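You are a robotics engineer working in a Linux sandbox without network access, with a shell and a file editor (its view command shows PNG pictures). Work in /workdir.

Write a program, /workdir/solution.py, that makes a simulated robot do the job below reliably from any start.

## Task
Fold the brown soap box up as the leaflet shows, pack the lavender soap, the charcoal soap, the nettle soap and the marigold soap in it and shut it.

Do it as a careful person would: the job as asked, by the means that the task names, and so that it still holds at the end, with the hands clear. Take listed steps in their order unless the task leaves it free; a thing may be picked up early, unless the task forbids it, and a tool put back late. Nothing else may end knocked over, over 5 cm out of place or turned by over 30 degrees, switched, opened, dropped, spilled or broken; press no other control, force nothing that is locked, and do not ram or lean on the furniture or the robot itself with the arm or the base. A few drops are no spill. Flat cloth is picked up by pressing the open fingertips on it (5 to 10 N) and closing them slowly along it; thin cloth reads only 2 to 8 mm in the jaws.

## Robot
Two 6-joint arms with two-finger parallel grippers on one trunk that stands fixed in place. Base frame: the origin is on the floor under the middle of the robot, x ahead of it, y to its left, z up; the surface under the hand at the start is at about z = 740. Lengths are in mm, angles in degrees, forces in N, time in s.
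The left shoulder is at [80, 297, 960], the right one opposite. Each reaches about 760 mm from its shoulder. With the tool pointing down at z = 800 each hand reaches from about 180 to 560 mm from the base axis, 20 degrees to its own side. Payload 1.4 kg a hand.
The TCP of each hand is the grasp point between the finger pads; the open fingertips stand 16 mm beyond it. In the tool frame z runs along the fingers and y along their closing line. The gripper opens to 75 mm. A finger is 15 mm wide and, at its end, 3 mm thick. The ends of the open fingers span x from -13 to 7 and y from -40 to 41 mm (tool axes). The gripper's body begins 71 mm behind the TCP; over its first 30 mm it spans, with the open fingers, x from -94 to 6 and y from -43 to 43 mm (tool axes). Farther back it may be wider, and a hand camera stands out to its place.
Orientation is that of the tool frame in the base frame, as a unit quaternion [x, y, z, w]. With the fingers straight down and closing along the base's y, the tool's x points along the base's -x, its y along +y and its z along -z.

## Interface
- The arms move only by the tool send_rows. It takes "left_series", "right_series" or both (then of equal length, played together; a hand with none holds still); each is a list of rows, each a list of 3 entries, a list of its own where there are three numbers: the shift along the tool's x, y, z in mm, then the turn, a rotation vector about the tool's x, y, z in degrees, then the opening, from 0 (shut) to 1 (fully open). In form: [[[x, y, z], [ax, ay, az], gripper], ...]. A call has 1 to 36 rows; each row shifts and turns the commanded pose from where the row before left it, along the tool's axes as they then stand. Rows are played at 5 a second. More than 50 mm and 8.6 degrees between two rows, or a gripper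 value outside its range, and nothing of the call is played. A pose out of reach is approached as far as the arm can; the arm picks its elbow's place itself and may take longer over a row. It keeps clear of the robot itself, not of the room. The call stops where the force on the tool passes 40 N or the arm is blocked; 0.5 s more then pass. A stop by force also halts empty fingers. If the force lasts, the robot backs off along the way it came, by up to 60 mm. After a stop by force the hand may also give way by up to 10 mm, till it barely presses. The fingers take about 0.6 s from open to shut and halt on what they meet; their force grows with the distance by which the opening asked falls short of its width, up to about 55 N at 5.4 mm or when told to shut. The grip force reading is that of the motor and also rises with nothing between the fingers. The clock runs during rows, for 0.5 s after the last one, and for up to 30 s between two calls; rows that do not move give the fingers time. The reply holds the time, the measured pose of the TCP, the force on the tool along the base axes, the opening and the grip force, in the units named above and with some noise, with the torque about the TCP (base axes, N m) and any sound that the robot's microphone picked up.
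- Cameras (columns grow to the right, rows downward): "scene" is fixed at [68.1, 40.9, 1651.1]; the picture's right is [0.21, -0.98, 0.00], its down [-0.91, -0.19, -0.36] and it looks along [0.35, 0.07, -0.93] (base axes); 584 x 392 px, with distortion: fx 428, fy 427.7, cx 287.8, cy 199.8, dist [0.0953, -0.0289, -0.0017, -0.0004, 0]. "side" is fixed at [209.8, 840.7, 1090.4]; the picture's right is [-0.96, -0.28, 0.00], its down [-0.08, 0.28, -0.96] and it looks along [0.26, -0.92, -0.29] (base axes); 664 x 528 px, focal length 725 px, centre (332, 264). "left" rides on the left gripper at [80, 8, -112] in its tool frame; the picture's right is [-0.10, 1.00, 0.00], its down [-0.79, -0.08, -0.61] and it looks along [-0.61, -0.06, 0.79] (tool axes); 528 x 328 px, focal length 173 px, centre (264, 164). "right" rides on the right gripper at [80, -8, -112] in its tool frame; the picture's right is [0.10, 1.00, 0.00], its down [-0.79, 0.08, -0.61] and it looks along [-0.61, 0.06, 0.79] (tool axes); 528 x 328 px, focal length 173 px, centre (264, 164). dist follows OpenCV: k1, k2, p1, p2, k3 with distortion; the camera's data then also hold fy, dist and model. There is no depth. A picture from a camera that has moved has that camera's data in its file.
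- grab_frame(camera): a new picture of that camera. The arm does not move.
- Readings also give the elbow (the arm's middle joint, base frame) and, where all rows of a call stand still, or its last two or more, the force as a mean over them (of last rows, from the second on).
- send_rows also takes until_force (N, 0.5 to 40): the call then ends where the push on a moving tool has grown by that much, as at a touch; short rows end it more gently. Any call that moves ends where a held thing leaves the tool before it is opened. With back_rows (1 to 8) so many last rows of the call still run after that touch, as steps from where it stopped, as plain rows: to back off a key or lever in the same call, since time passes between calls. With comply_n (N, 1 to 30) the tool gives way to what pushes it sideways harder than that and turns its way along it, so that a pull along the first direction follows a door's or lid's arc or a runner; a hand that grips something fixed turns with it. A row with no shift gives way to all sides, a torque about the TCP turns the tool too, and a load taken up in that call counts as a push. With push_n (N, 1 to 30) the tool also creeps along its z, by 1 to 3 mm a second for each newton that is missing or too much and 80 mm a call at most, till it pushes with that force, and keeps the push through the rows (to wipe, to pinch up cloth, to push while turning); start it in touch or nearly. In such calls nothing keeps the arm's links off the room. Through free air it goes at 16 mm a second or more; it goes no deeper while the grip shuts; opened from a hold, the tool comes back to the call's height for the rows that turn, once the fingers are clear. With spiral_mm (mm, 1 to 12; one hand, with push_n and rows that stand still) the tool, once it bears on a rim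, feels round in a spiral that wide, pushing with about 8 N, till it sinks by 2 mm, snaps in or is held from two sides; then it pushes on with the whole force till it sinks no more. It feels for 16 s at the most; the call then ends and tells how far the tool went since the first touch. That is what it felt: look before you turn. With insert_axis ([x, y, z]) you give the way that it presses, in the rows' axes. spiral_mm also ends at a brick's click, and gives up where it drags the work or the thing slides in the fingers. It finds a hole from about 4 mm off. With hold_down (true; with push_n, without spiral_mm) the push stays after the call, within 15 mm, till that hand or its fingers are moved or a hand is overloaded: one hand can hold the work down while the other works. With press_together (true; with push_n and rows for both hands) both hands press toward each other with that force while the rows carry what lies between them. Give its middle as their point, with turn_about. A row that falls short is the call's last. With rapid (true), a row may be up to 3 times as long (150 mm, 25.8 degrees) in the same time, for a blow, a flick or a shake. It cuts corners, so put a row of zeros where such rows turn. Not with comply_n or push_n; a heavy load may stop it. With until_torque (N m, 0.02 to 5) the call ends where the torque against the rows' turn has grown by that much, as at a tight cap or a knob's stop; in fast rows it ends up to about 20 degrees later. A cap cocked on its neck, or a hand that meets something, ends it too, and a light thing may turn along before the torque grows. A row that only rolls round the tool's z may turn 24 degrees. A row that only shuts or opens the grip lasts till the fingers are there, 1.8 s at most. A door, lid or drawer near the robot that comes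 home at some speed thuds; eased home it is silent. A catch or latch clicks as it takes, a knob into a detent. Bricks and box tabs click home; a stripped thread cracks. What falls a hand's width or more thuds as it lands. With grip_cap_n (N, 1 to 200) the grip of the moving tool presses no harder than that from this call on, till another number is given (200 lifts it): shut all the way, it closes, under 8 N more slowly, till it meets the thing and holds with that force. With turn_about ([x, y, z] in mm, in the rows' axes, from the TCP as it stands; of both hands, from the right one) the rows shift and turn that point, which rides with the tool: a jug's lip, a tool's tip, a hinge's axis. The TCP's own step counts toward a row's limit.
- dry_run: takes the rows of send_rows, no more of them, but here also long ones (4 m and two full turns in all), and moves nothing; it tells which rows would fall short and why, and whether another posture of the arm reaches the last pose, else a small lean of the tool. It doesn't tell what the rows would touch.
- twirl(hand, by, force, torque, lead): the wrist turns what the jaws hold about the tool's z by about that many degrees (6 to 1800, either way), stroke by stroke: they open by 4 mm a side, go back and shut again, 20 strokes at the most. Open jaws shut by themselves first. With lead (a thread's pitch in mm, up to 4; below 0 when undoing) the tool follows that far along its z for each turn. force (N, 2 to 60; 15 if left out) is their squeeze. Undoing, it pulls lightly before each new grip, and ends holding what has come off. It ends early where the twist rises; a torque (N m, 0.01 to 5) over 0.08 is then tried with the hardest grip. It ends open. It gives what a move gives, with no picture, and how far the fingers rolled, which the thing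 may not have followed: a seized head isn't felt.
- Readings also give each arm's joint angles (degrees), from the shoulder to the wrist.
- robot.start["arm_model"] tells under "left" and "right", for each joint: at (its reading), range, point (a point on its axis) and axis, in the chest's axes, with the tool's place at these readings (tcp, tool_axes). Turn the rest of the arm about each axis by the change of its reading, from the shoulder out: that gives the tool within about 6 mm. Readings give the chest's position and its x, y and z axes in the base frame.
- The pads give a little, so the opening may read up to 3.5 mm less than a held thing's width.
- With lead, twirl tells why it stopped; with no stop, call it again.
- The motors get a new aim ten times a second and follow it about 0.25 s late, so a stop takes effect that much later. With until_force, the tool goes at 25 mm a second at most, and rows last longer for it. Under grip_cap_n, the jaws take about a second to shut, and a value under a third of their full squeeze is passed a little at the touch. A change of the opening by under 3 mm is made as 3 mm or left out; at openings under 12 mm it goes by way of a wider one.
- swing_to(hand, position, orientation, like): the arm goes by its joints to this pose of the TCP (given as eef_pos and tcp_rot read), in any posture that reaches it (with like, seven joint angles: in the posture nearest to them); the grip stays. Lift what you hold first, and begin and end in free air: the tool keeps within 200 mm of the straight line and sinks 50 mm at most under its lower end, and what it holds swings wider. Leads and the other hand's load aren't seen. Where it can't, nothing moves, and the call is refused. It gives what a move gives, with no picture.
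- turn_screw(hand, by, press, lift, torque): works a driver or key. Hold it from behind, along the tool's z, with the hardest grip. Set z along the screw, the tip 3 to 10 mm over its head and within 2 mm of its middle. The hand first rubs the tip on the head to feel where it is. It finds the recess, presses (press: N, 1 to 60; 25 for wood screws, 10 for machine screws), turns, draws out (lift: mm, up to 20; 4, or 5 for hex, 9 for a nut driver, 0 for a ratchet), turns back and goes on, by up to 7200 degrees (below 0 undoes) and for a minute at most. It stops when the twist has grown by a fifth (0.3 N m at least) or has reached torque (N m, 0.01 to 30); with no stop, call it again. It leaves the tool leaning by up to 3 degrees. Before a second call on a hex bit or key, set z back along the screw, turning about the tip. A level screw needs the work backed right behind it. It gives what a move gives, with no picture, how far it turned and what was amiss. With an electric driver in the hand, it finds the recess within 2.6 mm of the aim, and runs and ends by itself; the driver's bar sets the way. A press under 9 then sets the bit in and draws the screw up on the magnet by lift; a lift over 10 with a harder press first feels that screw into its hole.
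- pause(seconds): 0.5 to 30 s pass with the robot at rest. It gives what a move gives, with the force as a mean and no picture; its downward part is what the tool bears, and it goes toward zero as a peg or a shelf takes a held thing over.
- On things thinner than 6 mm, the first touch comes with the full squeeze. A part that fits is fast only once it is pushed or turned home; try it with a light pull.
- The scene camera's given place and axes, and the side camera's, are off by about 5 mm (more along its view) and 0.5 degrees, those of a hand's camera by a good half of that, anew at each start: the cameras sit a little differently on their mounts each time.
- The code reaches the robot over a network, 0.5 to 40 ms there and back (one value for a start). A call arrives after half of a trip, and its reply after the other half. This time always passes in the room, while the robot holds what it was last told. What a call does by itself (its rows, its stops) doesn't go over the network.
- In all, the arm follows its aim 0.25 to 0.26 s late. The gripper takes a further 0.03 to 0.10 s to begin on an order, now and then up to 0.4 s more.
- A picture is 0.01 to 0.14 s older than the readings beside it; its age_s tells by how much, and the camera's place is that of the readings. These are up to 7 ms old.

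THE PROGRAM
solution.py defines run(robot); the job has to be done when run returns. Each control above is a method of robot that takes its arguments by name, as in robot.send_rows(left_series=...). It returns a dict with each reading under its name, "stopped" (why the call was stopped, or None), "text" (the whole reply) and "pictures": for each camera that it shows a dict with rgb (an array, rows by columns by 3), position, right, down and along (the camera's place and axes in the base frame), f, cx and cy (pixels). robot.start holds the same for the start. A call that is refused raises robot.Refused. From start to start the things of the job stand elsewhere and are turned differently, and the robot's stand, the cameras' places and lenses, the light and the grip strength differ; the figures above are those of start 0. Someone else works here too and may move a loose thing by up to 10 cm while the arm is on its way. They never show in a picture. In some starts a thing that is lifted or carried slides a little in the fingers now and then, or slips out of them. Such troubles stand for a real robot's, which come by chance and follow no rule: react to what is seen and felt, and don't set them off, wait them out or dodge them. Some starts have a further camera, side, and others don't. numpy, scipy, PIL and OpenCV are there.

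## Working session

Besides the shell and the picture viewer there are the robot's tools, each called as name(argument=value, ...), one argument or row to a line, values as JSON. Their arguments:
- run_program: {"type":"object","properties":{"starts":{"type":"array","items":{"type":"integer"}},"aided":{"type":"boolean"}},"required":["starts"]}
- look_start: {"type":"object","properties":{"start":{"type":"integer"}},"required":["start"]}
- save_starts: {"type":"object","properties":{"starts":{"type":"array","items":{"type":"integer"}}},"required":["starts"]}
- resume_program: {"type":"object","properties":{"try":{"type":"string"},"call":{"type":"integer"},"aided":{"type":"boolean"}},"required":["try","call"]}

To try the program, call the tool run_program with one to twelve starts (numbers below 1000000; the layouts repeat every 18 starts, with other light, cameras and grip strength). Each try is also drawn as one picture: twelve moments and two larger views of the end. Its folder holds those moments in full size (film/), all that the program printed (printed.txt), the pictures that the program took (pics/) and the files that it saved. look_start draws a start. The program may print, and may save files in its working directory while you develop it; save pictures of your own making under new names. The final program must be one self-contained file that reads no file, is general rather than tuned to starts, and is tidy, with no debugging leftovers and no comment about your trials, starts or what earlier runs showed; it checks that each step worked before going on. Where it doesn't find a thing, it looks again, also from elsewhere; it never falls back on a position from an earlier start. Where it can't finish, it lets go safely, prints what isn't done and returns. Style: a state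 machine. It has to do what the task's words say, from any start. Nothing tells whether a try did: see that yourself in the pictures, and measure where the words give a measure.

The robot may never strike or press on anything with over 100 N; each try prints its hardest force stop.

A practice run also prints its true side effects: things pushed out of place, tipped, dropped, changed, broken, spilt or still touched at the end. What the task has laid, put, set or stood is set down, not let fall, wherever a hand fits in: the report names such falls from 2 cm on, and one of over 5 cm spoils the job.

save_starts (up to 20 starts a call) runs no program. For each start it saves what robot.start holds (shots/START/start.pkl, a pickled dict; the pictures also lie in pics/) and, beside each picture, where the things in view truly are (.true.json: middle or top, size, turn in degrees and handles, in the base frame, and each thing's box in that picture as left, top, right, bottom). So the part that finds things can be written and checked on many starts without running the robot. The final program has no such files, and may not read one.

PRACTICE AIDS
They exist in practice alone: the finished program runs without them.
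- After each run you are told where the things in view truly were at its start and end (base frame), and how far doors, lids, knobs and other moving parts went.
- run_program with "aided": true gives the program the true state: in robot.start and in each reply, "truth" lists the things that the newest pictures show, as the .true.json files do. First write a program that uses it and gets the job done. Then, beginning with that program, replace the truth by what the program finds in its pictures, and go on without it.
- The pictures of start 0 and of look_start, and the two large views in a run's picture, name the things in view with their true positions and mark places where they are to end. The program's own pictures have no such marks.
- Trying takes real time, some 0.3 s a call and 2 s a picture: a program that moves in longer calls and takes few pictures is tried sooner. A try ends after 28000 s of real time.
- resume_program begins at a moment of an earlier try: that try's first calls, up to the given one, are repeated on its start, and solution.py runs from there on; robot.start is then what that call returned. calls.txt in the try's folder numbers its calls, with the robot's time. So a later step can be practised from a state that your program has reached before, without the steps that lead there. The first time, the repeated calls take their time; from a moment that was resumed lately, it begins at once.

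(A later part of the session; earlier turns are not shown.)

```bash
cd /workdir; cat src/f_setup.py src/g_fold.py
```

```text
# ---------------------------------------------------------------- making ready

CELL = 5.0
XS, YS = np.arange(100, 800, CELL), np.arange(-520, 521, CELL)
SKEW = 25.0  # a blank that lies more askew is turned before it is folded


def survey(rig):
    """Finds the blank, and looks at it from several sides to learn the arms' errors."""
    rig.park()
    rig.scene = None
    scene = rig.overview()
    score, box = find_blank([scene])
    if score < 0.5:
        score, box = find_blank([scene] + [rig.look(arm) for arm in rig.arms])
    if score < 0.4:
        raise Trouble("the blank is not to be seen")
    rig.box = box
    middle = box.at([20, 0, 0])
    sightings = []
    for arm in rig.arms:
        aims = [Aim((np.clip(middle[0] + x, 340, 430), middle[1] * 0.7 + y * arm.side, TABLE + z),
                    orient(-heading * arm.side, pitch, -roll * arm.side), OPENING, (0, 0, 0))
                for x, y, z, heading, pitch, roll in ((0, 90, 170, 0, 15, 10), (30, 70, 110, 0, 20, 28),
                                                      (0, 20, 110, 35, 5, -15), (-30, 110, 130, 50, 0, 0),
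                                                      (-20, 60, 120, 90, 12, 0))]
        pictures = []
        for aim in aims + [rig.lookout(arm)]:
            rig.swing({arm: [aim]})
            rig.rest()
            pictures.append(rig.picture(arm.name))
        rig.park(arm)
        arm.eye_shift = find_eye_shift(arm, pictures)
        for picture in pictures:
            view = View(picture, arm.camera(picture))
            if place_camera(view, box, rough=True):
                sightings.append((arm, picture, (box.local(view.position), yaw(-box.heading) @ view.axes)))
    if min(sum(seer is arm for seer, _, _ in sightings) for arm in rig.arms) < 3:
        raise Trouble("the hand cameras did not make out the blank")
    if calibrate(rig.arms, box, sightings) > 2.5:
        raise Trouble("the pictures of the blank do not agree")
    scene = rig.overview()
    if place_camera(scene, box, rough=False):
        rig.scene = scene.position, scene.axes
    covered = np.maximum(bare_table(scene), scene.plan(scene.cardness(), XS, YS, TABLE) > 0.5)
    rig.edge = XS[np.flatnonzero((covered[:, abs(YS) < 280].mean(1) < 0.4) & (XS < box.x)).max(initial=0)]
    near = max(SHELF, rig.edge - 40)
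    rig.room = near, max(box.outline()[:, 0].max() - 3, near + 455)


def bare_table(view):
    bare = (abs(view.warm) < 0.14) & (abs(view.green) < 0.07) & (view.grey > 0.5)
    return view.plan(bare, XS, YS, TABLE) > 0.5


def stations(rig):
    """x of the box for its back ears, for its front, and for packing and shutting."""
    return min(360, rig.room[1] - BLANK[:, 0].max()), max(395, rig.edge + 178), max(345, rig.edge + 85)


def turning_route(rig, lane):
    """Poses that turn the flat blank lengthwise within the room that there is."""
    box, x, route = rig.box, rig.box.x, []
    for t in np.linspace(0, 1, int(abs(box.heading) / 5) + 2)[1:]:
        ahead = Box(0, 0, box.heading * (1 - t)).outline()[:, 0]
        x = max(min(x, rig.room[1] - ahead.max()), rig.room[0] - ahead.min())
        route.append(Box(x, box.y + (lane - box.y) * t, box.heading * (1 - t)))
    return route


def raster(polygons):
    image = np.zeros((len(XS), len(YS)), np.uint8)
    for polygon in polygons:
        cells = (polygon[:, 1::-1] - [YS[0], XS[0]]) / CELL
        cv2.fillPoly(image, [np.int32(cells * 16)], 1, shift=4)
    return image > 0


def needed_table(rig, lane):
    """The part of the table that the box and the hands will sweep."""
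    def patch(box, u0, u1, v):
        return box.at([(u0, -v, 0), (u0, v, 0), (u1, v, 0), (u1, -v, 0)])

    flat = [rig.box] + (turning_route(rig, lane) if abs(rig.box.heading) > SKEW else [])
    start, places = flat[-1], [Box(x, lane, 0) for x in stations(rig)]
    way = [Box(*(start.pose + (places[0].pose - start.pose) * t)) for t in np.linspace(0, 1, 6)]
    return raster([patch(box, -168, 290, 138) for box in flat[1:]] + [patch(start, -55, 65, 172)]
                  + [patch(box, -168, 290, 128) for box in way + places]
                  + [patch(box, -130, 125, 145) for box in places] + [patch(places[2], 130, 280, 175)])


def in_the_way(rig, lane):
    needed = needed_table(rig, lane)
    return [soap for soap in rig.soaps.values() if (needed & raster([soap.outline()])).any()]


def choose_lane(rig):
    return min(np.arange(-70, 71, 10.0), key=lambda y: abs(y) / 45 + len(in_the_way(rig, y)) + abs(y - rig.box.y) / 300)


def free_spots(rig, soap):
    """Places on the soap's side of the lane to set it down lengthwise, the handiest first."""
    def roomy(taken, length, width):
        return cv2.dilate(np.uint8(taken), np.ones((int(length / CELL) | 1, int(width / CELL) | 1), np.uint8)) == 0

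    own = ~roomy(raster([soap.outline()]), 40, 40)
    others = raster([other.outline() for other in rig.soaps.values() if other.name != soap.name])
    clutter = cv2.medianBlur(np.uint8(~bare_table(rig.overview())), 3) > 0
    free = roomy(clutter & ~own | others, 100, 100) & roomy(needed_table(rig, rig.lane), 86, 64)
    spots = [(XS[i], YS[j]) for i, j in np.argwhere(free)
             if 250 < XS[i] < rig.room[1] - 30 and (YS[j] - rig.lane) * (soap.y - rig.lane) > 0]
    return sorted(spots, key=lambda p: np.hypot(p[0] - soap.x, p[1] - soap.y) + abs(p[0] - 390) / 2)


def turn_blank(rig):
    """Drags the flat blank round by up to 30 degrees under a fingertip of each hand."""
    box, route = rig.box, turning_route(rig, rig.lane)[:6]
    spots = np.array([(u, v * side, CARD) for u, v in ((-139, 65), (-92, 110), (92, 110), (190, 101), (266, 55))
                      for side in (1, -1)])
    places = route[len(route) // 2].at(spots)
    spots = {arm: spots[np.argmax(np.minimum(arm.side * places[:, 1], 200) - 0.7 * abs(places[:, 0] - 400))]
             for arm in rig.arms}

    def aim(arm, pose, height=0, force=(0, 0, 0)):
        return Aim(pose.at(spots[arm]) + height * UP, orient(-45 * arm.side, 12), 0, force=force)

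    def dragging(arm, start, end):
        way = end.at(spots[arm]) - start.at(spots[arm])
        return aim(arm, end, 0, 4 * way / max(np.linalg.norm(way), 5) - 7 * UP)

    rig.swing({arm: [aim(arm, box, 60)] for arm in rig.arms})
    rig.together(lambda arm: [aim(arm, box, 12)])
    rig.settle(*rig.arms)
    rig.together(lambda arm: [aim(arm, box, 0, -7 * UP)], 8)
    rig.trace({arm: [dragging(arm, *step) for step in zip([box] + route, route)] for arm in rig.arms}, 4)
    rig.together(lambda arm: [aim(arm, route[-1], 0, -7 * UP)])
    box.x, box.y, box.heading = route[-1].pose
    rig.lift(*rig.arms)


def shift_box(rig, x):
    """Takes the box by a side wall and slides it to its lane, square to the robot."""
    box = rig.box
    arm = rig.nearer(box.y + rig.lane)

    def aim(gap, z=16):
        return rig.on_box((0, arm.side * SIDE_V, z), gap=gap)

    rig.swing({arm: [aim(40, 75)]})
    rig.move(arm, aim(40))
    rig.settle(arm)
    rig.pinch(arm)
    box.x, box.y, box.heading = x, rig.lane, 0.0
    rig.move(arm, aim(0), step=15, turn=4)
    rig.settle(arm, within=1.5)
    rig.grip(26, arm)
    rig.lift(arm)


# ---------------------------------------------------------------- folding the tray

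def hold(rig, arm, u, v, force, lean=33.0, sideways=(0, 0)):
    """Holds the base down under shut fingers, the hand leaning out of the other one's way."""
    def aim(z, push=(0, 0, 0)):
        return rig.on_box((u, v, z), 0, 3, -arm.side * lean, 0, force=push)

    while u < 45 and not arm.clear(arm.command(aim(3, (*sideways, -force)))):
        u += 5
    if rig.fingertip(arm)[2] < 20:
        rig.move(arm, arm.aim.shifted(0 * UP), arm.aim.shifted(12 * UP), aim(15))
    else:
        rig.swing({arm: [aim(75)]})
    rig.move(arm, aim(3), aim(3, (*sideways, -force)), step=15)


def at_side(rig, arm, angle, radius, roll, gap=30, force=0, push=0, z=0):
    """The outer fingertip under a side wall that is folded so far, bearing across it and pushing toward its crease."""
    s = arm.side
    along, across = vec(0, s * cos(angle), sin(angle)), vec(0, -s * sin(angle), cos(angle))
    return rig.on_box(vec(-8, s * SIDE_V, z) + radius * along, 0, 0, -roll * s, gap, (0, s * gap / 2, TIP),
                      force * across - push * along)


def side_polar(rig, arm):
    """The angle and the distance at which the outer fingertip stands from the side's crease."""
    _, v, z = rig.box.local(arm.point(arm.aim.point))
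    return bearing(arm.side * v - SIDE_V, z), np.hypot(arm.side * v - SIDE_V, z)


def pry_side(rig, arm):
    """Presses a pad on the flat side's cut edge and takes it up; the crease keeps a little of that."""
    def aim(angle, off=0, force=0, push=0, z=0):
        return at_side(rig, arm, angle, WALL + off, 8, 46, force, push, z)

    rig.swing({arm: [aim(0, 10, z=70)]})
    rig.move(arm, aim(0, 10, z=15), aim(0, 8, -3), step=12)
    rig.move(arm, aim(0, 0, -3, 15), step=14)
    rig.move(arm, aim(2, 0, 2, 16), aim(18, 0, 8, 15), aim(32, 0, 9, 12), step=10)
    rig.move(arm, aim(28), aim(20, 14), step=15)


def break_side(rig, arm):
    """Gets a fingertip under the raised edge and lifts, ever harder, until the crease gives."""
    rig.move(arm, at_side(rig, arm, 20, 56, 40), at_side(rig, arm, 0, 50, 40, force=-2, z=1),
             at_side(rig, arm, 0, 31, 40, force=-1, push=3, z=1), step=12)
    force, (angle, radius) = 7, side_polar(rig, arm)
    for _ in range(10):
        rig.move(arm, at_side(rig, arm, angle + 8, min(radius, 38) - 2, 40, 30, force, 0.3 * force), step=14)
        before, (angle, radius) = angle, side_polar(rig, arm)
        if angle > 50 or radius > 44:
            break
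        force = min(force + 1.5 * (angle - before < 6), 14)
    rig.move(arm, at_side(rig, arm, angle - 6, 39, 40), at_side(rig, arm, 16, 44, 40), step=15)


def raise_side(rig, arm):
    """Folds a side wall up and presses it well over, so that it springs back to upright."""
    s, name, holder = arm.side, arm.name + " side", rig.other(arm)
    rig.unsure = {name: (-5, 125), arm.name + " front ear": (-70, 20), arm.name + " back ear": (-70, 20)}

    def aim(angle, force=0, radius=29):
        return at_side(rig, arm, angle, radius, np.interp(angle, (20, 60, 100), (40, 25, 10)), 30, force,
                       0.2 * force * (angle < 130), 3)

    if rig.box.folds[name] < 18:
        hold(rig, holder, -8, -10 * s, 25, 35, (0, 6 * s))
        pry_side(rig, arm)
        rig.move(holder, holder.aim.shifted(0 * UP, force=-25 * UP))
        break_side(rig, arm)
    else:
        rig.swing({arm: [aim(0, 0, 54).shifted(70 * UP, 30)]})
    hold(rig, holder, -8, -30 * s, 20, 35)
    rig.move(arm, aim(6, 0, 48), aim(0, 0, 25), aim(30, 4, 24), step=10)
    force, (angle, radius) = 4, side_polar(rig, arm)
    for _ in range(14):
        rig.move(arm, aim(angle + 17, force, 24), step=14)
        before, (angle, radius) = angle, side_polar(rig, arm)
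        if angle > 122 or radius > 42:
            break
        force = min(force + 1.5 * (angle - before < 8), 12)
    if angle > 122 and radius < 38:
        rig.trace({arm: [aim(135, 7), aim(145, 12), aim(155, 18), aim(165, 24), aim(170, 27)]}, 4)
        rig.move(arm, aim(150, 3), aim(125, 0, 32), aim(100, 0, 33), aim(62, 0, 38), step=15)
    rig.box.folds.update({name: 88, arm.name + " front ear": -35, arm.name + " back ear": -35})
    rig.lift(arm, holder)


def twist_ear(rig, arm, end, fold, least, most):
    """Pinches an ear (end is 1 at the back and -1 at the front) and turns it in about its crease."""
    s = arm.side

    def aim(angle, gap, z=16):
        heading = max(angle, least) if end > 0 else 180 - max(angle, least)
        return rig.on_box((end * (EAR_U + 35 * cos(angle)), s * (SIDE_V - 35 * sin(angle)), z), -s * heading, gap=gap)

    start, first = max(fold, fold / 2), max(fold, least)
    rig.swing({arm: [aim(start, 60 if fold < 30 else 36, 75)]})
    rig.move(arm, aim(start, None))
    rig.settle(arm)
    rig.move(arm, aim(max(start, 0), 30), aim(first, 0))
    rig.pinch(arm)
    rig.move(arm, *[aim(angle, 0) for angle in np.linspace(first, most, 9)[1:]], step=40)
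    rest = 0.535 * most
    rig.move(arm, *[aim(angle, 0) for angle in np.linspace(most, rest, 4)[1:]],
             aim(rest, 18), aim(rest, 18), aim(rest, 18, 70))


def squeeze_ear(rig, arm):
    """Runs the open fingers along the side wall, which lays the back ear against it, and squeezes both."""
    def aim(u, inner, outer, z=18):
        return rig.on_box((EAR_U + u, arm.side * (SIDE_V - (inner + outer) / 2), z), gap=inner - outer)

    rig.swing({arm: [aim(42, 22, -22, 70)]})
    rig.move(arm, aim(42, 22, -22))
    rig.move(arm, aim(10, 24, -20), aim(-6, 24, -16), aim(-18, 20, -8), aim(-26, 14, -3), step=8)
    rig.move(arm, aim(-26, 1.5, 1.5))
    rig.pinch(arm)
    rig.move(arm, aim(-26, 14, -2), aim(-18, 22, -4), aim(-6, 24, -10), aim(10, 24, -18), aim(16, 24, -20),
             aim(16, 24, -20, 70), step=12)


def fold_ear(rig, arm, end):
    name, holder = arm.name + (" back ear" if end > 0 else " front ear"), rig.other(arm)
    fold = rig.box.folds[name]
    rig.unsure = {name: (-60, 130), arm.name + " side": (60, 110)}
    hold(rig, holder, 0, 38 * holder.side, 15)
    if end < 0:
        twist_ear(rig, arm, end, fold, 25, 162)
    else:
        if fold < 50:
            twist_ear(rig, arm, end, fold, 0, 120)
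        squeeze_ear(rig, arm)
    rig.box.folds[name] = 88
    rig.lift(arm, holder)


def tip_tray(rig):
    """Holds the back wall down and tips the tray up by a side wall; after that the lid stands off the table."""
    arm = rig.nearer(rig.box.y)
    s, holder = arm.side, rig.other(arm)
    rig.unsure = {"back": (0, 45), "lid": (-10, 30), arm.name + " side": (60, 110)}

    def aim(tilt, gap=None, z=18, pull=0):
        place = vec(END_U, 0, 0) + rot([0, tilt, 0]) @ vec(-68, s * SIDE_V, z)
        return rig.on_box(place, 0, 23 - tilt, 0, gap, force=pull * vec(sin(tilt), 0, cos(tilt)))

    def on_back(z, force=0):
        return rig.on_box((96, -8 * s, z), 85 * s, 32, 0, 0, force=(0, 0, -force))

    rig.swing({holder: [on_back(75)], arm: [aim(0, 40, 75)]})
    rig.play({holder: holder.rows([on_back(12)]), arm: arm.rows([aim(0)])})
    rig.settle(*rig.arms)
    rig.move(holder, on_back(3), on_back(3, 27), step=15)
    rig.pinch(arm)
    rig.trace({arm: [aim(tilt, pull=4) for tilt in (12, 24, 33, 39)]}, 4)
    rig.move(arm, aim(28), aim(14))
    rig.move(holder, on_back(3), on_back(16))
    rig.move(arm, aim(0))
    rig.grip(26, arm)
    rig.box.folds["back"] = 12
    rig.lift(arm, holder)


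def raise_back(rig):
    """Gets a fingertip under a wing and stands the lid up; it springs about half way back."""
    arm = rig.nearer(rig.box.y)
    s, holder, rise = arm.side, rig.other(arm), lid_rise(rig.box)
    rig.unsure = {"back": (5, 70), "lid": (-10, 40), arm.name + " wing": (-10, 30)}

    def aim(angle, v, force=0):
        along, across = vec(cos(angle), 0, sin(angle)), vec(-sin(angle), 0, cos(angle))
        return rig.on_box(vec(END_U, s * v, 0) + 112 * along - 6 * across, 0, 5, -42 * s, 0, force=force * across)

    def on_base(z, force=0):
        return rig.on_box((10, 0, z), 85 * s, 28, 0, 0, force=(0, 0, -force))

    low = max(4.5, rise - 12)
    rig.swing({holder: [on_base(75)], arm: [aim(low, 150).shifted(60 * UP, 0)]})
    rig.play({holder: holder.rows([on_base(3), on_base(3, 22)], 15), arm: arm.rows([aim(low, 150)], 15)})
    rig.settle(arm)
    rig.move(arm, aim(low, 100), aim(low + 20, 92, 1), *[aim(angle, 92, 2.5) for angle in (45, 60, 75, 90, 102)],
             step=15)
    rig.move(arm, aim(75, 92), aim(50, 92), aim(35, 95), aim(35, 150))
    rig.box.folds["back"] = 39
    rig.lift(arm, holder)


def pry_front(rig, arm):
    """Takes the three front panels up by their cut edge, in two goes, and pushes them upright."""
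    s = arm.side

    def aim(angle, off=0, push=0, rise=0, z=0):
        along, across = vec(-cos(angle), 0, sin(angle)), vec(sin(angle), 0, cos(angle))
        return rig.on_box(vec(-END_U, 25 * s, z) + (83.4 + off) * along, -90 * s, 3, 5 * s * max(0, 1 - angle / 45),
                          OPENING, (0, -s * OPENING / 2, TIP), rise * across - push * along)

    rig.swing({arm: [aim(0, 8, z=90)]})
    rig.move(arm, aim(0, 8, z=15), aim(0, 5, rise=-3), step=12)
    rig.move(arm, aim(0, 0, 11, -4), step=12)
    rig.move(arm, aim(2, 0, 11, 1), aim(12, 0, 11, 2), aim(24, -1, 11, 2), aim(34, -3, 11, 2), aim(46, -7, 11, 2),
             step=12)
    rig.move(arm, aim(32, -2, 6), aim(20, 0, 2), aim(12, 12), aim(0, 10, z=4), step=15)
    rig.move(arm, aim(0, 0, 2, 0, 2), aim(12, 0, 4, 0, -12), aim(30, 0, 5, 2, -15), aim(55, 0, 4, 3, -20),
             aim(70, 0, 2, 3, -22), aim(85, 0, 0, 3, -22), step=12)


def break_top(rig, arm):
    """Pinches the upright inner wall down to the strip and lays the front wall flat under it."""
    s = arm.side

    def aim(angle, gap, lean=0, force=0, up=4, off=0):
        place = -END_U - WALL * cos(angle) - up * sin(lean) - off, 25 * s, CARD / 2 + WALL * sin(angle) + up
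        return rig.on_box(place, -90 * s, 8, -lean * s, gap, force=(-force * sin(angle), 0, -force))

    rig.move(arm, aim(82, 14), step=12)
    rig.pinch(arm)
    rig.move(arm, aim(65, 0, 3, 3), aim(45, 0, 8, 6), aim(25, 0, 13, 8), aim(8, 0, 18, 9), step=12)
    rig.move(arm, aim(22, 0), aim(22, 50, off=6), aim(22, 50, off=6), aim(22, 50, up=70, off=6), step=15)


def roll_front(rig, arm):
    """Stands the front wall on the ears, rolls the inner wall over them and presses its tabs home."""
    s = arm.side

    def along(angle):
        return vec(-cos(angle), 0, sin(angle))

    def pushing(front, top, inner, gap, lean, low=0, high=0, off=0):
        """The far fingertip on the inner wall, with moments (N mm) about the wall's foot and its top."""
        angle, crest = front + top + inner, WALL * along(front)
        p = crest + 6.9 * along(front + top) + 24 * along(angle) + (CARD / 2 + off) * along(angle - 90)
        ahead, up = np.linalg.solve([[p[2], -p[0]], [(p - crest)[2], -(p - crest)[0]]], [low, high])
        return rig.on_box(vec(-END_U, 40 * s, CARD / 2) + p, -90 * s, 8, lean * s, gap, (0, s * (gap / 2 + 1), TIP),
                          (ahead, 0, up))

    def astride(u, z, gap, down=0, inward=0, lean=0):
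        """The near pad at u outside the wall, the far finger on the inner wall."""
        return rig.on_box((u, 40 * s, z), -90 * s, 8, -lean * s, gap, (0, -s * gap / 2, TIP), (inward, 0, -down))

    start = pushing(22, 35, 5, 0, 12, off=18)
    rig.swing({arm: [start.shifted(60 * UP, 0)]})
    rig.move(arm, start, pushing(25, 40, 5, 0, 15), step=15)
    rig.trace({arm: [pushing(45, 48, 5, 0, 15, 80, 60), pushing(65, 55, 5, 0, 15, 100, 80),
                     pushing(80, 60, 6, 0, 10, 160, 120), pushing(88, 66, 8, 10, 5, 190, 140),
                     pushing(89, 78, 9, 44, 0, 190, 150)]}, 5)
    rig.move(arm, astride(-89, 34, 44, 6, lean=-13), step=40)
    force, z = 9, rig.fingertip(arm)[2]
    for _ in range(10):
        gap, lean = np.interp(z, (27, 32, 38, 42), (24, 30, 31, 40)), np.interp(z, (28, 36), (0, -13))
        rig.move(arm, astride(np.interp(z, (38, 42), (-77, -86)), z - 4 + lean / 3, gap, force, 1, lean), step=40)
        before, z = z, rig.fingertip(arm)[2]
        if z < 24:
            break
        force = min(force + 3 * (before - z < 3), 25)
    else:
        raise Trouble("the inner wall does not go down")
    rig.move(arm, astride(-81, 26, 24, 5, lean=18), step=40)
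    rig.move(arm, astride(-76, 24, 0, 2, lean=18), astride(-74, 24, 0, 2, lean=18), step=40)
    rig.move(arm, astride(-71, 23, 0, 2, lean=4))
    rig.pinch(arm, grip_cap_n=14)
    for force in (12, 20, 28):
        rig.move(arm, astride(-71, 20, 0, force, lean=4), step=40)
    rig.move(arm, astride(-71, 18, 0), astride(-84, 18, 30), astride(-84, 18, 30), astride(-84, 80, 30), step=15,
             grip_cap_n=200)


def fold_front(rig):
    arm, folds = rig.nearer(rig.box.y), rig.box.folds
    holder = rig.other(arm)
    rig.unsure = {"front": (-5, 100), "top": (-10, 110), "inner": (-10, 130)}
    hold(rig, holder, 15, 37 * holder.side, 26, 32, (-5, 0))
    if folds["front"] + folds["top"] < 45:
        pry_front(rig, arm)
        break_top(rig, arm)
    rig.move(holder, holder.aim.shifted(0 * UP, force=-14 * UP))
    roll_front(rig, arm)
    folds.update({"front": 89, "top": 82, "inner": 98})
    rig.lift(arm, holder)


def seat_front(rig):
    """Presses the top of the front wall down over each tab."""
    arm = rig.nearer(rig.box.y)

    def aim(v, z, force=0):
        return rig.on_box((3.4 - END_U, v * arm.side, z), gap=0, force=(0, 0, -force))

    rig.swing({arm: [aim(45, 80)]})
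    for v in (45, -45):
        rig.move(arm, aim(v, 54))
        rig.settle(arm, within=1.5)
        rig.move(arm, aim(v, 42, 4), aim(v, 41, 20), aim(v, 41, 20), aim(v, 42), aim(v, 54), step=10)
    rig.lift(arm)
```

```bash
cd /workdir; cat src/h_soap.py src/i_shut.py src/j_main.py
```

```text
# ---------------------------------------------------------------- carrying the soaps

SLOTS = [(36, 43), (36, -43), (-24, 43), (-24, -43)]  # u and v; the soaps lie crosswise
GRASP, CARRY = 11.0, 54.0  # the fingertips over a held soap's underside, and that over the table on its way


def grasp(soap, turn, pitch, height=0.0, gap=None, force=(0, 0, 0)):
    return Aim((soap.x, soap.y, TABLE + soap.floor + GRASP + height), orient(soap.heading + turn, pitch), gap,
               force=force)


def handy(arm, soap, turn, pitch):
    """Whether the hand gets round the soap so, clear of the joints' stops and of the robot's own front."""
    for height in (0, CARRY):
        aim = grasp(soap, turn, pitch, height)
        q = arm.joints(aim.tcp, aim.R)
        if slack(q) < 7.5 or q[2] < ELBOW_BEND + 1 or not arm.clear(q):
            return False
    return True


def plan_carry(rig, soap, goals, turns):
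    """The handiest arm, goal, turns of the hand against the soap at both ends, and pitch; or None."""
    plans = []
    for arm in rig.arms:
        far = np.hypot(*(vec(soap.x, soap.y) - shoulder(arm.side)[:2])) / 10
        for turn, awkward in turns:
            for pitch in range(0, 43, 6):
                if handy(arm, soap, turn, pitch):
                    ends = ((rank, goal, turn + flip) for rank, goal in enumerate(goals) for flip in (0, 180))
                    rank, goal, last = next((end for end in ends if handy(arm, *end[1:], pitch)), (0, None, 0))
                    if goal:
                        plans.append((far + awkward + pitch + 7 * rank, (arm, goal, turn, last, pitch)))
    return min(plans, key=lambda plan: plan[0])[1] if plans else None


def pick_soap(rig, arm, soap, turn, pitch):
    """Looks at the soap from just above and takes it; gives up if it no longer lies where it was seen."""
    rig.swing({arm: [grasp(soap, turn, pitch, 75, OPENING)]})
    rig.rest()
    seen = fit_soap(rig.look(arm), soap)
    if not seen or np.hypot(seen.x - soap.x, seen.y - soap.y) > 22 or abs(wrap(seen.heading - soap.heading)) > 14:
        rig.park(arm)
        return False
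    soap.x, soap.y, soap.heading = seen.x, seen.y, seen.heading
    width = SOAP[0] if abs(sin(turn)) > 0.7 else SOAP[1] / abs(cos(turn))
    rig.move(arm, grasp(soap, turn, pitch, 28, min(OPENING, width + (10 if soap.floor else 17))))
    rig.settle(arm, within=1.2)
    rig.trace({arm: [grasp(soap, turn, pitch, 12), grasp(soap, turn, pitch)]}, 4)
    if arm.point(vec(0, 0, TIP))[2] > arm.aim.place[2] + 7:
        raise Trouble("a finger landed on the %s soap" % soap.name)
    rig.grip(0, arm, grip_cap_n=25)
    if abs(arm.width - width) > 9:
        raise Trouble("the %s soap is not in the fingers" % soap.name)
    rig.laden = arm
    rig.move(arm, grasp(soap, turn, pitch, CARRY, 0))
    return True


def bring_soap(rig, arm, start, goal, turn, pitch):
    """Carries the held soap round the lid and lowers it; tells whether it came down all the way."""
    box, way = rig.box, [grasp(goal, turn, pitch, CARRY)]
    (u0, v0, _), (u1, v1, _) = (box.local((soap.x, soap.y, 0)) for soap in (start, goal))
    if max(u0, u1) > 60 and min(abs(v0), abs(v1)) < 100:
        beside = box.at((min(u0, u1), 185 * np.sign(max(v0, v1, key=abs)), GRASP + CARRY))
        way.insert(0, Aim(beside, arm.aim.toward(way[0], 0.6).R))
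    rig.move(arm, *way, step=25)
    rig.settle(arm, within=1.2)
    rig.trace({arm: [grasp(goal, turn, pitch, 30), grasp(goal, turn, pitch, 14),
                     grasp(goal, turn, pitch, force=-2 * UP)]}, 3)
    return arm.point(vec(0, 0, TIP))[2] < arm.aim.place[2] + 9


def carry_soap(rig, soap, plan):
    arm, goal, turn, last, pitch = plan
    if not pick_soap(rig, arm, soap, turn, pitch):
        return
    if not bring_soap(rig, arm, soap, goal, last, pitch):
        rig.move(arm, grasp(goal, last, pitch, CARRY))
        bring_soap(rig, arm, goal, soap, turn, pitch)
        goal = soap
    rig.laden = None
    rig.grip(min(OPENING, arm.width + 9), arm, grip_cap_n=200)
    rig.soaps[soap.name] = goal
    rig.lift(arm, height=110)
    rig.park(arm)


def put_aside(rig, soap):
    """Takes a soap in whatever way it can be had and sets it down lengthwise on a free, handy spot."""
    goals = [Soap(soap.name, x, y, 0.0) for x, y in free_spots(rig, soap)[:200:5]]
    turns = [(turn + flip, awkward) for flip in (0, 180)
             for turn, awkward in ((0, 0), (15, 20), (-15, 20), (90, 28), (28, 40), (-28, 40))]
    plan = plan_carry(rig, soap, goals, turns)
    if not plan:
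        raise Trouble("the %s soap cannot be reached" % soap.name)
    carry_soap(rig, soap, plan)


def slot(rig, name, u, v):
    return Soap(name, *rig.box.at((u, v, 0))[:2], rig.box.heading + 90, CARD)


def is_packed(rig, soap):
    """Whether the soap lies flat in a slot, clear of the wings and the flap that are to come down."""
    corners = rig.box.local(soap.outline())
    return (corners[:, 0].min() > -59 and abs(corners[:, 1]).max() < 83.5
            and any((abs(corners.mean(0)[:2] - place) < (8, 9)).all() for place in SLOTS)
            and abs(wrap(soap.heading - rig.box.heading - 90, 180)) < 12)


def pack_soap(rig, soap):
    """Puts the soap in a free slot, or first somewhere handier."""
    others = raster([other.outline() for other in rig.soaps.values() if other is not soap])
    slots = [slot(rig, soap.name, *place) for place in SLOTS]
    free = [goal for goal in slots if not (others & raster([goal.outline(-4)])).any()]
    side = np.sign(rig.box.local((soap.x, soap.y, 0))[1])
    free.sort(key=lambda goal: np.sign(rig.box.local((goal.x, goal.y, 0))[1]) != side)
    plan = plan_carry(rig, soap, free, [(0, 0), (180, 0)])
    if plan:
        carry_soap(rig, soap, plan)
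    else:
        put_aside(rig, soap)


# ---------------------------------------------------------------- shutting the lid

def from_side(side, slant):
    """The tool's rotation, on the flat blank, that pinches a panel of the lid from beside it."""
    return rot([0, 90, 0]) @ orient(-90 * side, slant)


def scoop(rig, arm, rise, radius, v, behind=5, slant=60):
    """The open fingers astride the lid's side edge, the lid standing at rise degrees."""
    return rig.on_box((END_U + radius * cos(rise) - behind, arm.side * v, radius * sin(rise)), -90 * arm.side, slant,
                      gap=OPENING)


def fold_flap(rig):
    """One hand holds the front wall; the other stands the lid up and turns the tuck flap over."""
    arm = rig.nearer(rig.box.y)
    s, holder, R = arm.side, rig.other(arm), from_side(arm.side, 60)
    rig.unsure = {"back": (10, 95), "lid": (-10, 70), "flap": (-10, 110)}

    def on_wall(z, gap=None, force=0):
        return rig.on_box((3.4 - END_U, -60 * s, z), 90 * s, 20, 0, gap, force=(0, 0, -force))

    def aim(back, lid, flap, gap=None, out=0):
        return rig.on_panel("flap", {"back": back, "lid": lid, "flap": flap},
                            vec(FLAP_U + 11, 42 * s, CARD / 2) - out * R[:, 2], R, gap)

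    rig.swing({holder: [on_wall(80, 30)]})
    rig.move(holder, on_wall(24))
    rig.settle(holder)
    rig.pinch(holder)
    rig.move(holder, on_wall(24, 0, 10))
    rise = lid_rise(rig.box) + 4
    rig.swing({arm: [scoop(rig, arm, rise, 110, 170).shifted(50 * UP, OPENING)]})
    rig.move(arm, *[scoop(rig, arm, *way) for way in ((rise, 110, 160), (rise, 110, 98), (65, 115, 98, 15),
                                                     (88, 135, 90, 32), (88, 185, 70, 32), (88, 188, 42, 32))])
    rig.settle(arm)
    rig.move(arm, aim(80, 8, 0, 8).trimmed(arm.aim.trim), step=8)
    rig.pinch(arm)
    for way in ((65, 10, 35), (50, 10, 75), (38, 8, 110), (32, 8, 124)):
        rig.move(arm, aim(*way))
    rig.move(arm, aim(36, 7, 90), aim(40, 6, 62))
    rig.grip(24, arm)
    rig.move(arm, aim(40, 6, 62, 24, 110))
    rig.move(holder, on_wall(24))
    rig.grip(30, holder)
    rig.box.folds.update({"back": 40, "lid": 4, "flap": 60})
    rig.lift(arm, holder)


def fold_wings(rig):
    """Both hands pinch the wings, bend the lid's crease by them, and turn them in one after the other."""
    rig.unsure = {"back": (10, 95), "lid": (-10, 80), "flap": (20, 100), "left wing": (-10, 110),
                  "right wing": (-10, 110)}

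    def aim(arm, back, lid, left, right, gap=None, out=0, down=0):
        name, R = arm.name + " wing", from_side(arm.side, 68)
        return rig.on_panel(name, {"back": back, "lid": lid, name: left if arm is rig.left else right},
                            vec(182, 94 * arm.side, CARD / 2) - out * R[:, 2], R, gap, (0, 0, -down))

    def both(*ways, **more):
        rig.together(lambda arm: [aim(arm, *way, **more) for way in ways])

    rise = lid_rise(rig.box) + 4
    rig.swing({arm: [scoop(rig, arm, rise, 108, 170).shifted(40 * UP, OPENING)] for arm in rig.arms})
    rig.together(lambda arm: [scoop(rig, arm, *way) for way in ((rise, 108, 160), (rise, 108, 98), (65, 108, 98, 15),
                                                               (88, 108, 94, 32, 68))])
    rig.settle(*rig.arms)
    rig.together(lambda arm: [aim(arm, 80, 8, 0, 0, 8).trimmed(arm.aim.trim)], 8)
    rig.pinch(*rig.arms)
    both((70, 22, 0, 0), down=3)
    both((55, 38, 0, 0), down=4.5)
    both((48, 45, 0, 0), down=2.5)
    both((58, 32, 20, 20), (58, 32, 45, 45), (58, 32, 65, 65))
    both((58, 32, 95, 50), (58, 32, 125, 40))
    both((58, 32, 70, 60), (58, 32, 55, 95), (58, 32, 50, 125))
    both((58, 32, 62, 62), (45, 25, 62, 62))
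    rig.grip(20, *rig.arms)
    both((45, 25, 62, 62), out=60)
    rig.box.folds.update({"back": 42, "lid": 22, "left wing": 60, "right wing": 60})
    rig.park()


def lower_lid(rig):
    """Two fingertips squeeze the wings in and carry the lid down by them, to between the side walls."""
    folds = dict(rig.box.folds)
    back, lid = folds["back"], folds["lid"]
    rig.unsure = {"back": (20, 95), "lid": (0, 95), "flap": (0, 100), "left wing": (20, 110), "right wing": (20, 110)}

    def aim(arm, back, lid, wing=None, squeeze=0, off=0, lead=0):
        s, name = arm.side, arm.name + " wing"
        place = rig.on_panel(name, {"back": back, "lid": lid, name: wing or folds[name]}, vec(203, 108 * s, -3 - off),
                             np.eye(3)).place
        force = -lead * sin(back + lid), -s * squeeze, lead * cos(back + lid)
        return rig.on_box(rig.box.local(place), 0, 20, -28 * s, 0, force=force)

    rig.swing({arm: [aim(arm, back, lid, off=15).shifted(vec(0, 30 * arm.side, 20), 0)] for arm in rig.arms})
    rig.together(lambda arm: [aim(arm, back, lid, off=6)], 15)
    rig.settle(*rig.arms)
    ways = [(back + 2, lid + 1, 75, 2), (back + 4, lid + 2, 90, 4), (55, 30, 98, 5), (68, 40, 98, 5, 0, 0.5),
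            (81, 50, 98, 5, 0, 0.7), (90, 58, 98, 5, 0, 1), (90, 66, 96, 5, 0, 1)]
    rig.trace({arm: [aim(arm, *way) for way in ways] for arm in rig.arms}, 3)
    rig.together(lambda arm: [aim(arm, 90, 66, 96), aim(arm, 90, 66, 90, off=12), aim(arm, 90, 66, 90, off=25)], 15)
    rig.box.folds.update({"back": 87, "lid": 71, "left wing": 87, "right wing": 87})
    rig.lift(*rig.arms)


def lid_slope(box):
    return 180 - box.folds["back"] - box.folds["lid"]


def tuck_flap(rig):
    """One fingertip pushes the flap in past the front wall while the other holds the lid, then presses it down."""
    arm = rig.nearer(rig.box.y)
    s, holder, slope = arm.side, rig.other(arm), lid_slope(rig.box)
    rig.unsure = {"back": (70, 95), "lid": (50, 100), "flap": (-20, 110)}

    def on_lid(slope, force=0, up=0):
        return rig.on_box((END_U + 2 - 42 * cos(slope), -28 * s, 44.5 + 42 * sin(slope) + up), 0, 8, 25 * s, 0,
                          force=(-0.3 * min(force, 8), 0, -force))

    def aim(u, z, push=0, down=0):
        return rig.on_box((u, 20 * s, z), -90 * s, 24, 25 * s, 0, force=(push, 0, -down))

    rig.swing({holder: [on_lid(slope, up=50)]})
    rig.move(holder, on_lid(slope, up=7))
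    rig.swing({arm: [aim(-100, 100)]})
    rig.move(arm, aim(-96, 53), step=15)
    rig.settle(arm, holder)
    rig.move(arm, aim(-78, 53, 1.5), step=8)
    rig.move(holder, on_lid(slope, 8), step=8)
    rig.trace({arm: [aim(-66, 53, 2.5), aim(-55, 53, 3), aim(-53, 53, 3)]}, 2.5)
    for slope, force, z in ((15, 9, 45), (12, 10, 38), (9, 11, 35), (7, 13, 35), (7, 15, 35)):
        rig.play({holder: holder.rows([on_lid(slope, force)]), arm: arm.rows([aim(-54, z, 3, 1.5)], 8)})
        if rig.fingertip(holder)[2] < 54:
            break
    rig.move(holder, on_lid(8, 8))
    rig.move(arm, aim(-58, 38), aim(-68, 53), aim(-90, 70), step=15)
    rig.box.folds.update({"back": 89, "lid": 90, "flap": 89})
    rig.lift(arm, holder)


def press_lid(rig):
    """Presses the lid's front down level with the walls."""
    arm = rig.nearer(rig.box.y)
    rig.unsure = {"lid": (60, 100)}

    def aim(z, force=0):
        return rig.on_box((-45, 0, z), -45 * arm.side, 10, 0, 0, force=(0, 0, -force))

    rig.swing({arm: [aim(110)]})
    rig.move(arm, aim(70))
    rig.settle(arm)
    for force in (0, 2, 4, 6, 9):
        rig.move(arm, aim(44, force), step=8)
        if rig.fingertip(arm)[2] < 45:
            break
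    rig.lift(arm)


# ---------------------------------------------------------------- the states
# Each state looks at what is known, does one thing about it and comes round again to check that,
# or names the next state.

def locate_soaps(rig):
    """Finds all four soaps: from above, and where that does not show them, with the hand cameras."""
    found = find_soaps(rig, [rig.overview()])
    for x, y in ((None, None), (400, 230), (470, 120), (330, 120)):
        for arm in rig.arms:
            if len(found) < len(SOAP_NAMES):
                if x:
                    rig.swing({arm: [Aim((x, y * arm.side, TABLE + 190), orient(-25 * arm.side, 35), OPENING)]})
                    rig.rest()
                found = {**find_soaps(rig, [rig.look(arm), rig.overview()]), **found}
                rig.park(arm)
    if len(found) < len(SOAP_NAMES):
        raise Trouble("not all soaps are to be seen")
    rig.soaps = found


def on_station(rig, x):
    """Whether the box stands at x on its lane; if not, clears the way or takes it there."""
    if (abs(rig.box.pose - (x, rig.lane, 0)) < (16, 22, 6)).all():
        return True
    shift_box(rig, x)
    rig.inspect()
    return False


def surveying(rig):
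    survey(rig)
    locate_soaps(rig)
    rig.lane = choose_lane(rig)
    return clearing


def clearing(rig):
    for soap in in_the_way(rig, rig.lane):
        put_aside(rig, soap)
        locate_soaps(rig)
        return clearing
    rig.inspect()
    return turning


def turning(rig):
    if abs(rig.box.heading) <= SKEW:
        return raising_sides
    turn_blank(rig)
    rig.inspect()
    return turning


def raising_sides(rig):
    for arm in rig.arms:
        if rig.box.folds[arm.name + " side"] < 76:
            raise_side(rig, arm)
            rig.inspect()
            return raising_sides
    return folding_back_ears


def folding_back_ears(rig):
    for arm in rig.arms:
        if rig.box.folds[arm.name + " back ear"] < 78:
            if on_station(rig, stations(rig)[0]):
                fold_ear(rig, arm, 1)
                rig.inspect()
            return folding_back_ears
    return easing_back


def easing_back(rig):
    if lid_rise(rig.box) > 26:
        return folding_front_ears
    if lid_rise(rig.box) > 6:
        raise_back(rig)
    else:
        tip_tray(rig)
    rig.inspect()
    return easing_back


def folding_front_ears(rig):
    for arm in rig.arms:
        if rig.box.folds[arm.name + " front ear"] < 72:
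            if on_station(rig, stations(rig)[1]):
                fold_ear(rig, arm, -1)
                rig.inspect()
            return folding_front_ears
    return folding_front


def folding_front(rig):
    folds = rig.box.folds
    if folds["front"] > 80 and folds["top"] + folds["inner"] > 165:
        seat_front(rig)
        rig.inspect()
        return packing
    if on_station(rig, stations(rig)[1]):
        fold_front(rig)
        rig.inspect()
    return folding_front


def packing(rig):
    if not on_station(rig, stations(rig)[2]):
        return packing
    locate_soaps(rig)
    loose = [soap for soap in rig.soaps.values() if not is_packed(rig, soap)]
    if not loose:
        return folding_flap
    pack_soap(rig, min(loose, key=lambda soap: np.hypot(soap.x - rig.box.x, soap.y - rig.box.y)))
    rig.inspect()
    return packing


def folding_flap(rig):
    if rig.box.folds["flap"] > 42:
        return folding_wings
    if on_station(rig, stations(rig)[2]):
        fold_flap(rig)
        rig.inspect()
    return folding_flap


def folding_wings(rig):
    if min(rig.box.folds["left wing"], rig.box.folds["right wing"]) > 42:
        return lowering_lid
    if on_station(rig, stations(rig)[2]):
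        fold_wings(rig)
        rig.inspect()
    return folding_wings


def lowering_lid(rig):
    if lid_slope(rig.box) < 32:
        return tucking
    if on_station(rig, stations(rig)[2]):
        lower_lid(rig)
        rig.inspect()
    return lowering_lid


def tucking(rig):
    slope = lid_slope(rig.box)
    if slope > 32:
        return lowering_lid
    if slope < 3 and rig.box.folds["flap"] > 70:
        return None
    if slope < 12 and rig.box.folds["flap"] > 70:
        press_lid(rig)
    else:
        tuck_flap(rig)
    rig.inspect()
    return tucking


def recover(rig):
    """After a step has gone wrong: lets go, and looks at what has become of the box."""
    for _ in range(2):
        try:
            rig.let_go()
            if rig.lane is not None:
                rig.inspect()
            return
        except (Trouble, rig.robot.Refused) as trouble:
            print("while letting go:", trouble)


def run(robot):
    rig, state, visits = Rig(robot), surveying, {}
    while state:
        visits[state] = visits.get(state, 0) + 1
        if visits[state] > (14 if state in (clearing, packing) else 8):
            print("Not done: gave up while %s." % state.__name__.replace("_", " "))
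            return
        try:
            state = state(rig)
        except (Trouble, robot.Refused) as trouble:
            print("%s: %s" % (state.__name__.replace("_", " "), trouble))
            recover(rig)
    print("The box is folded, packed and shut.")
```

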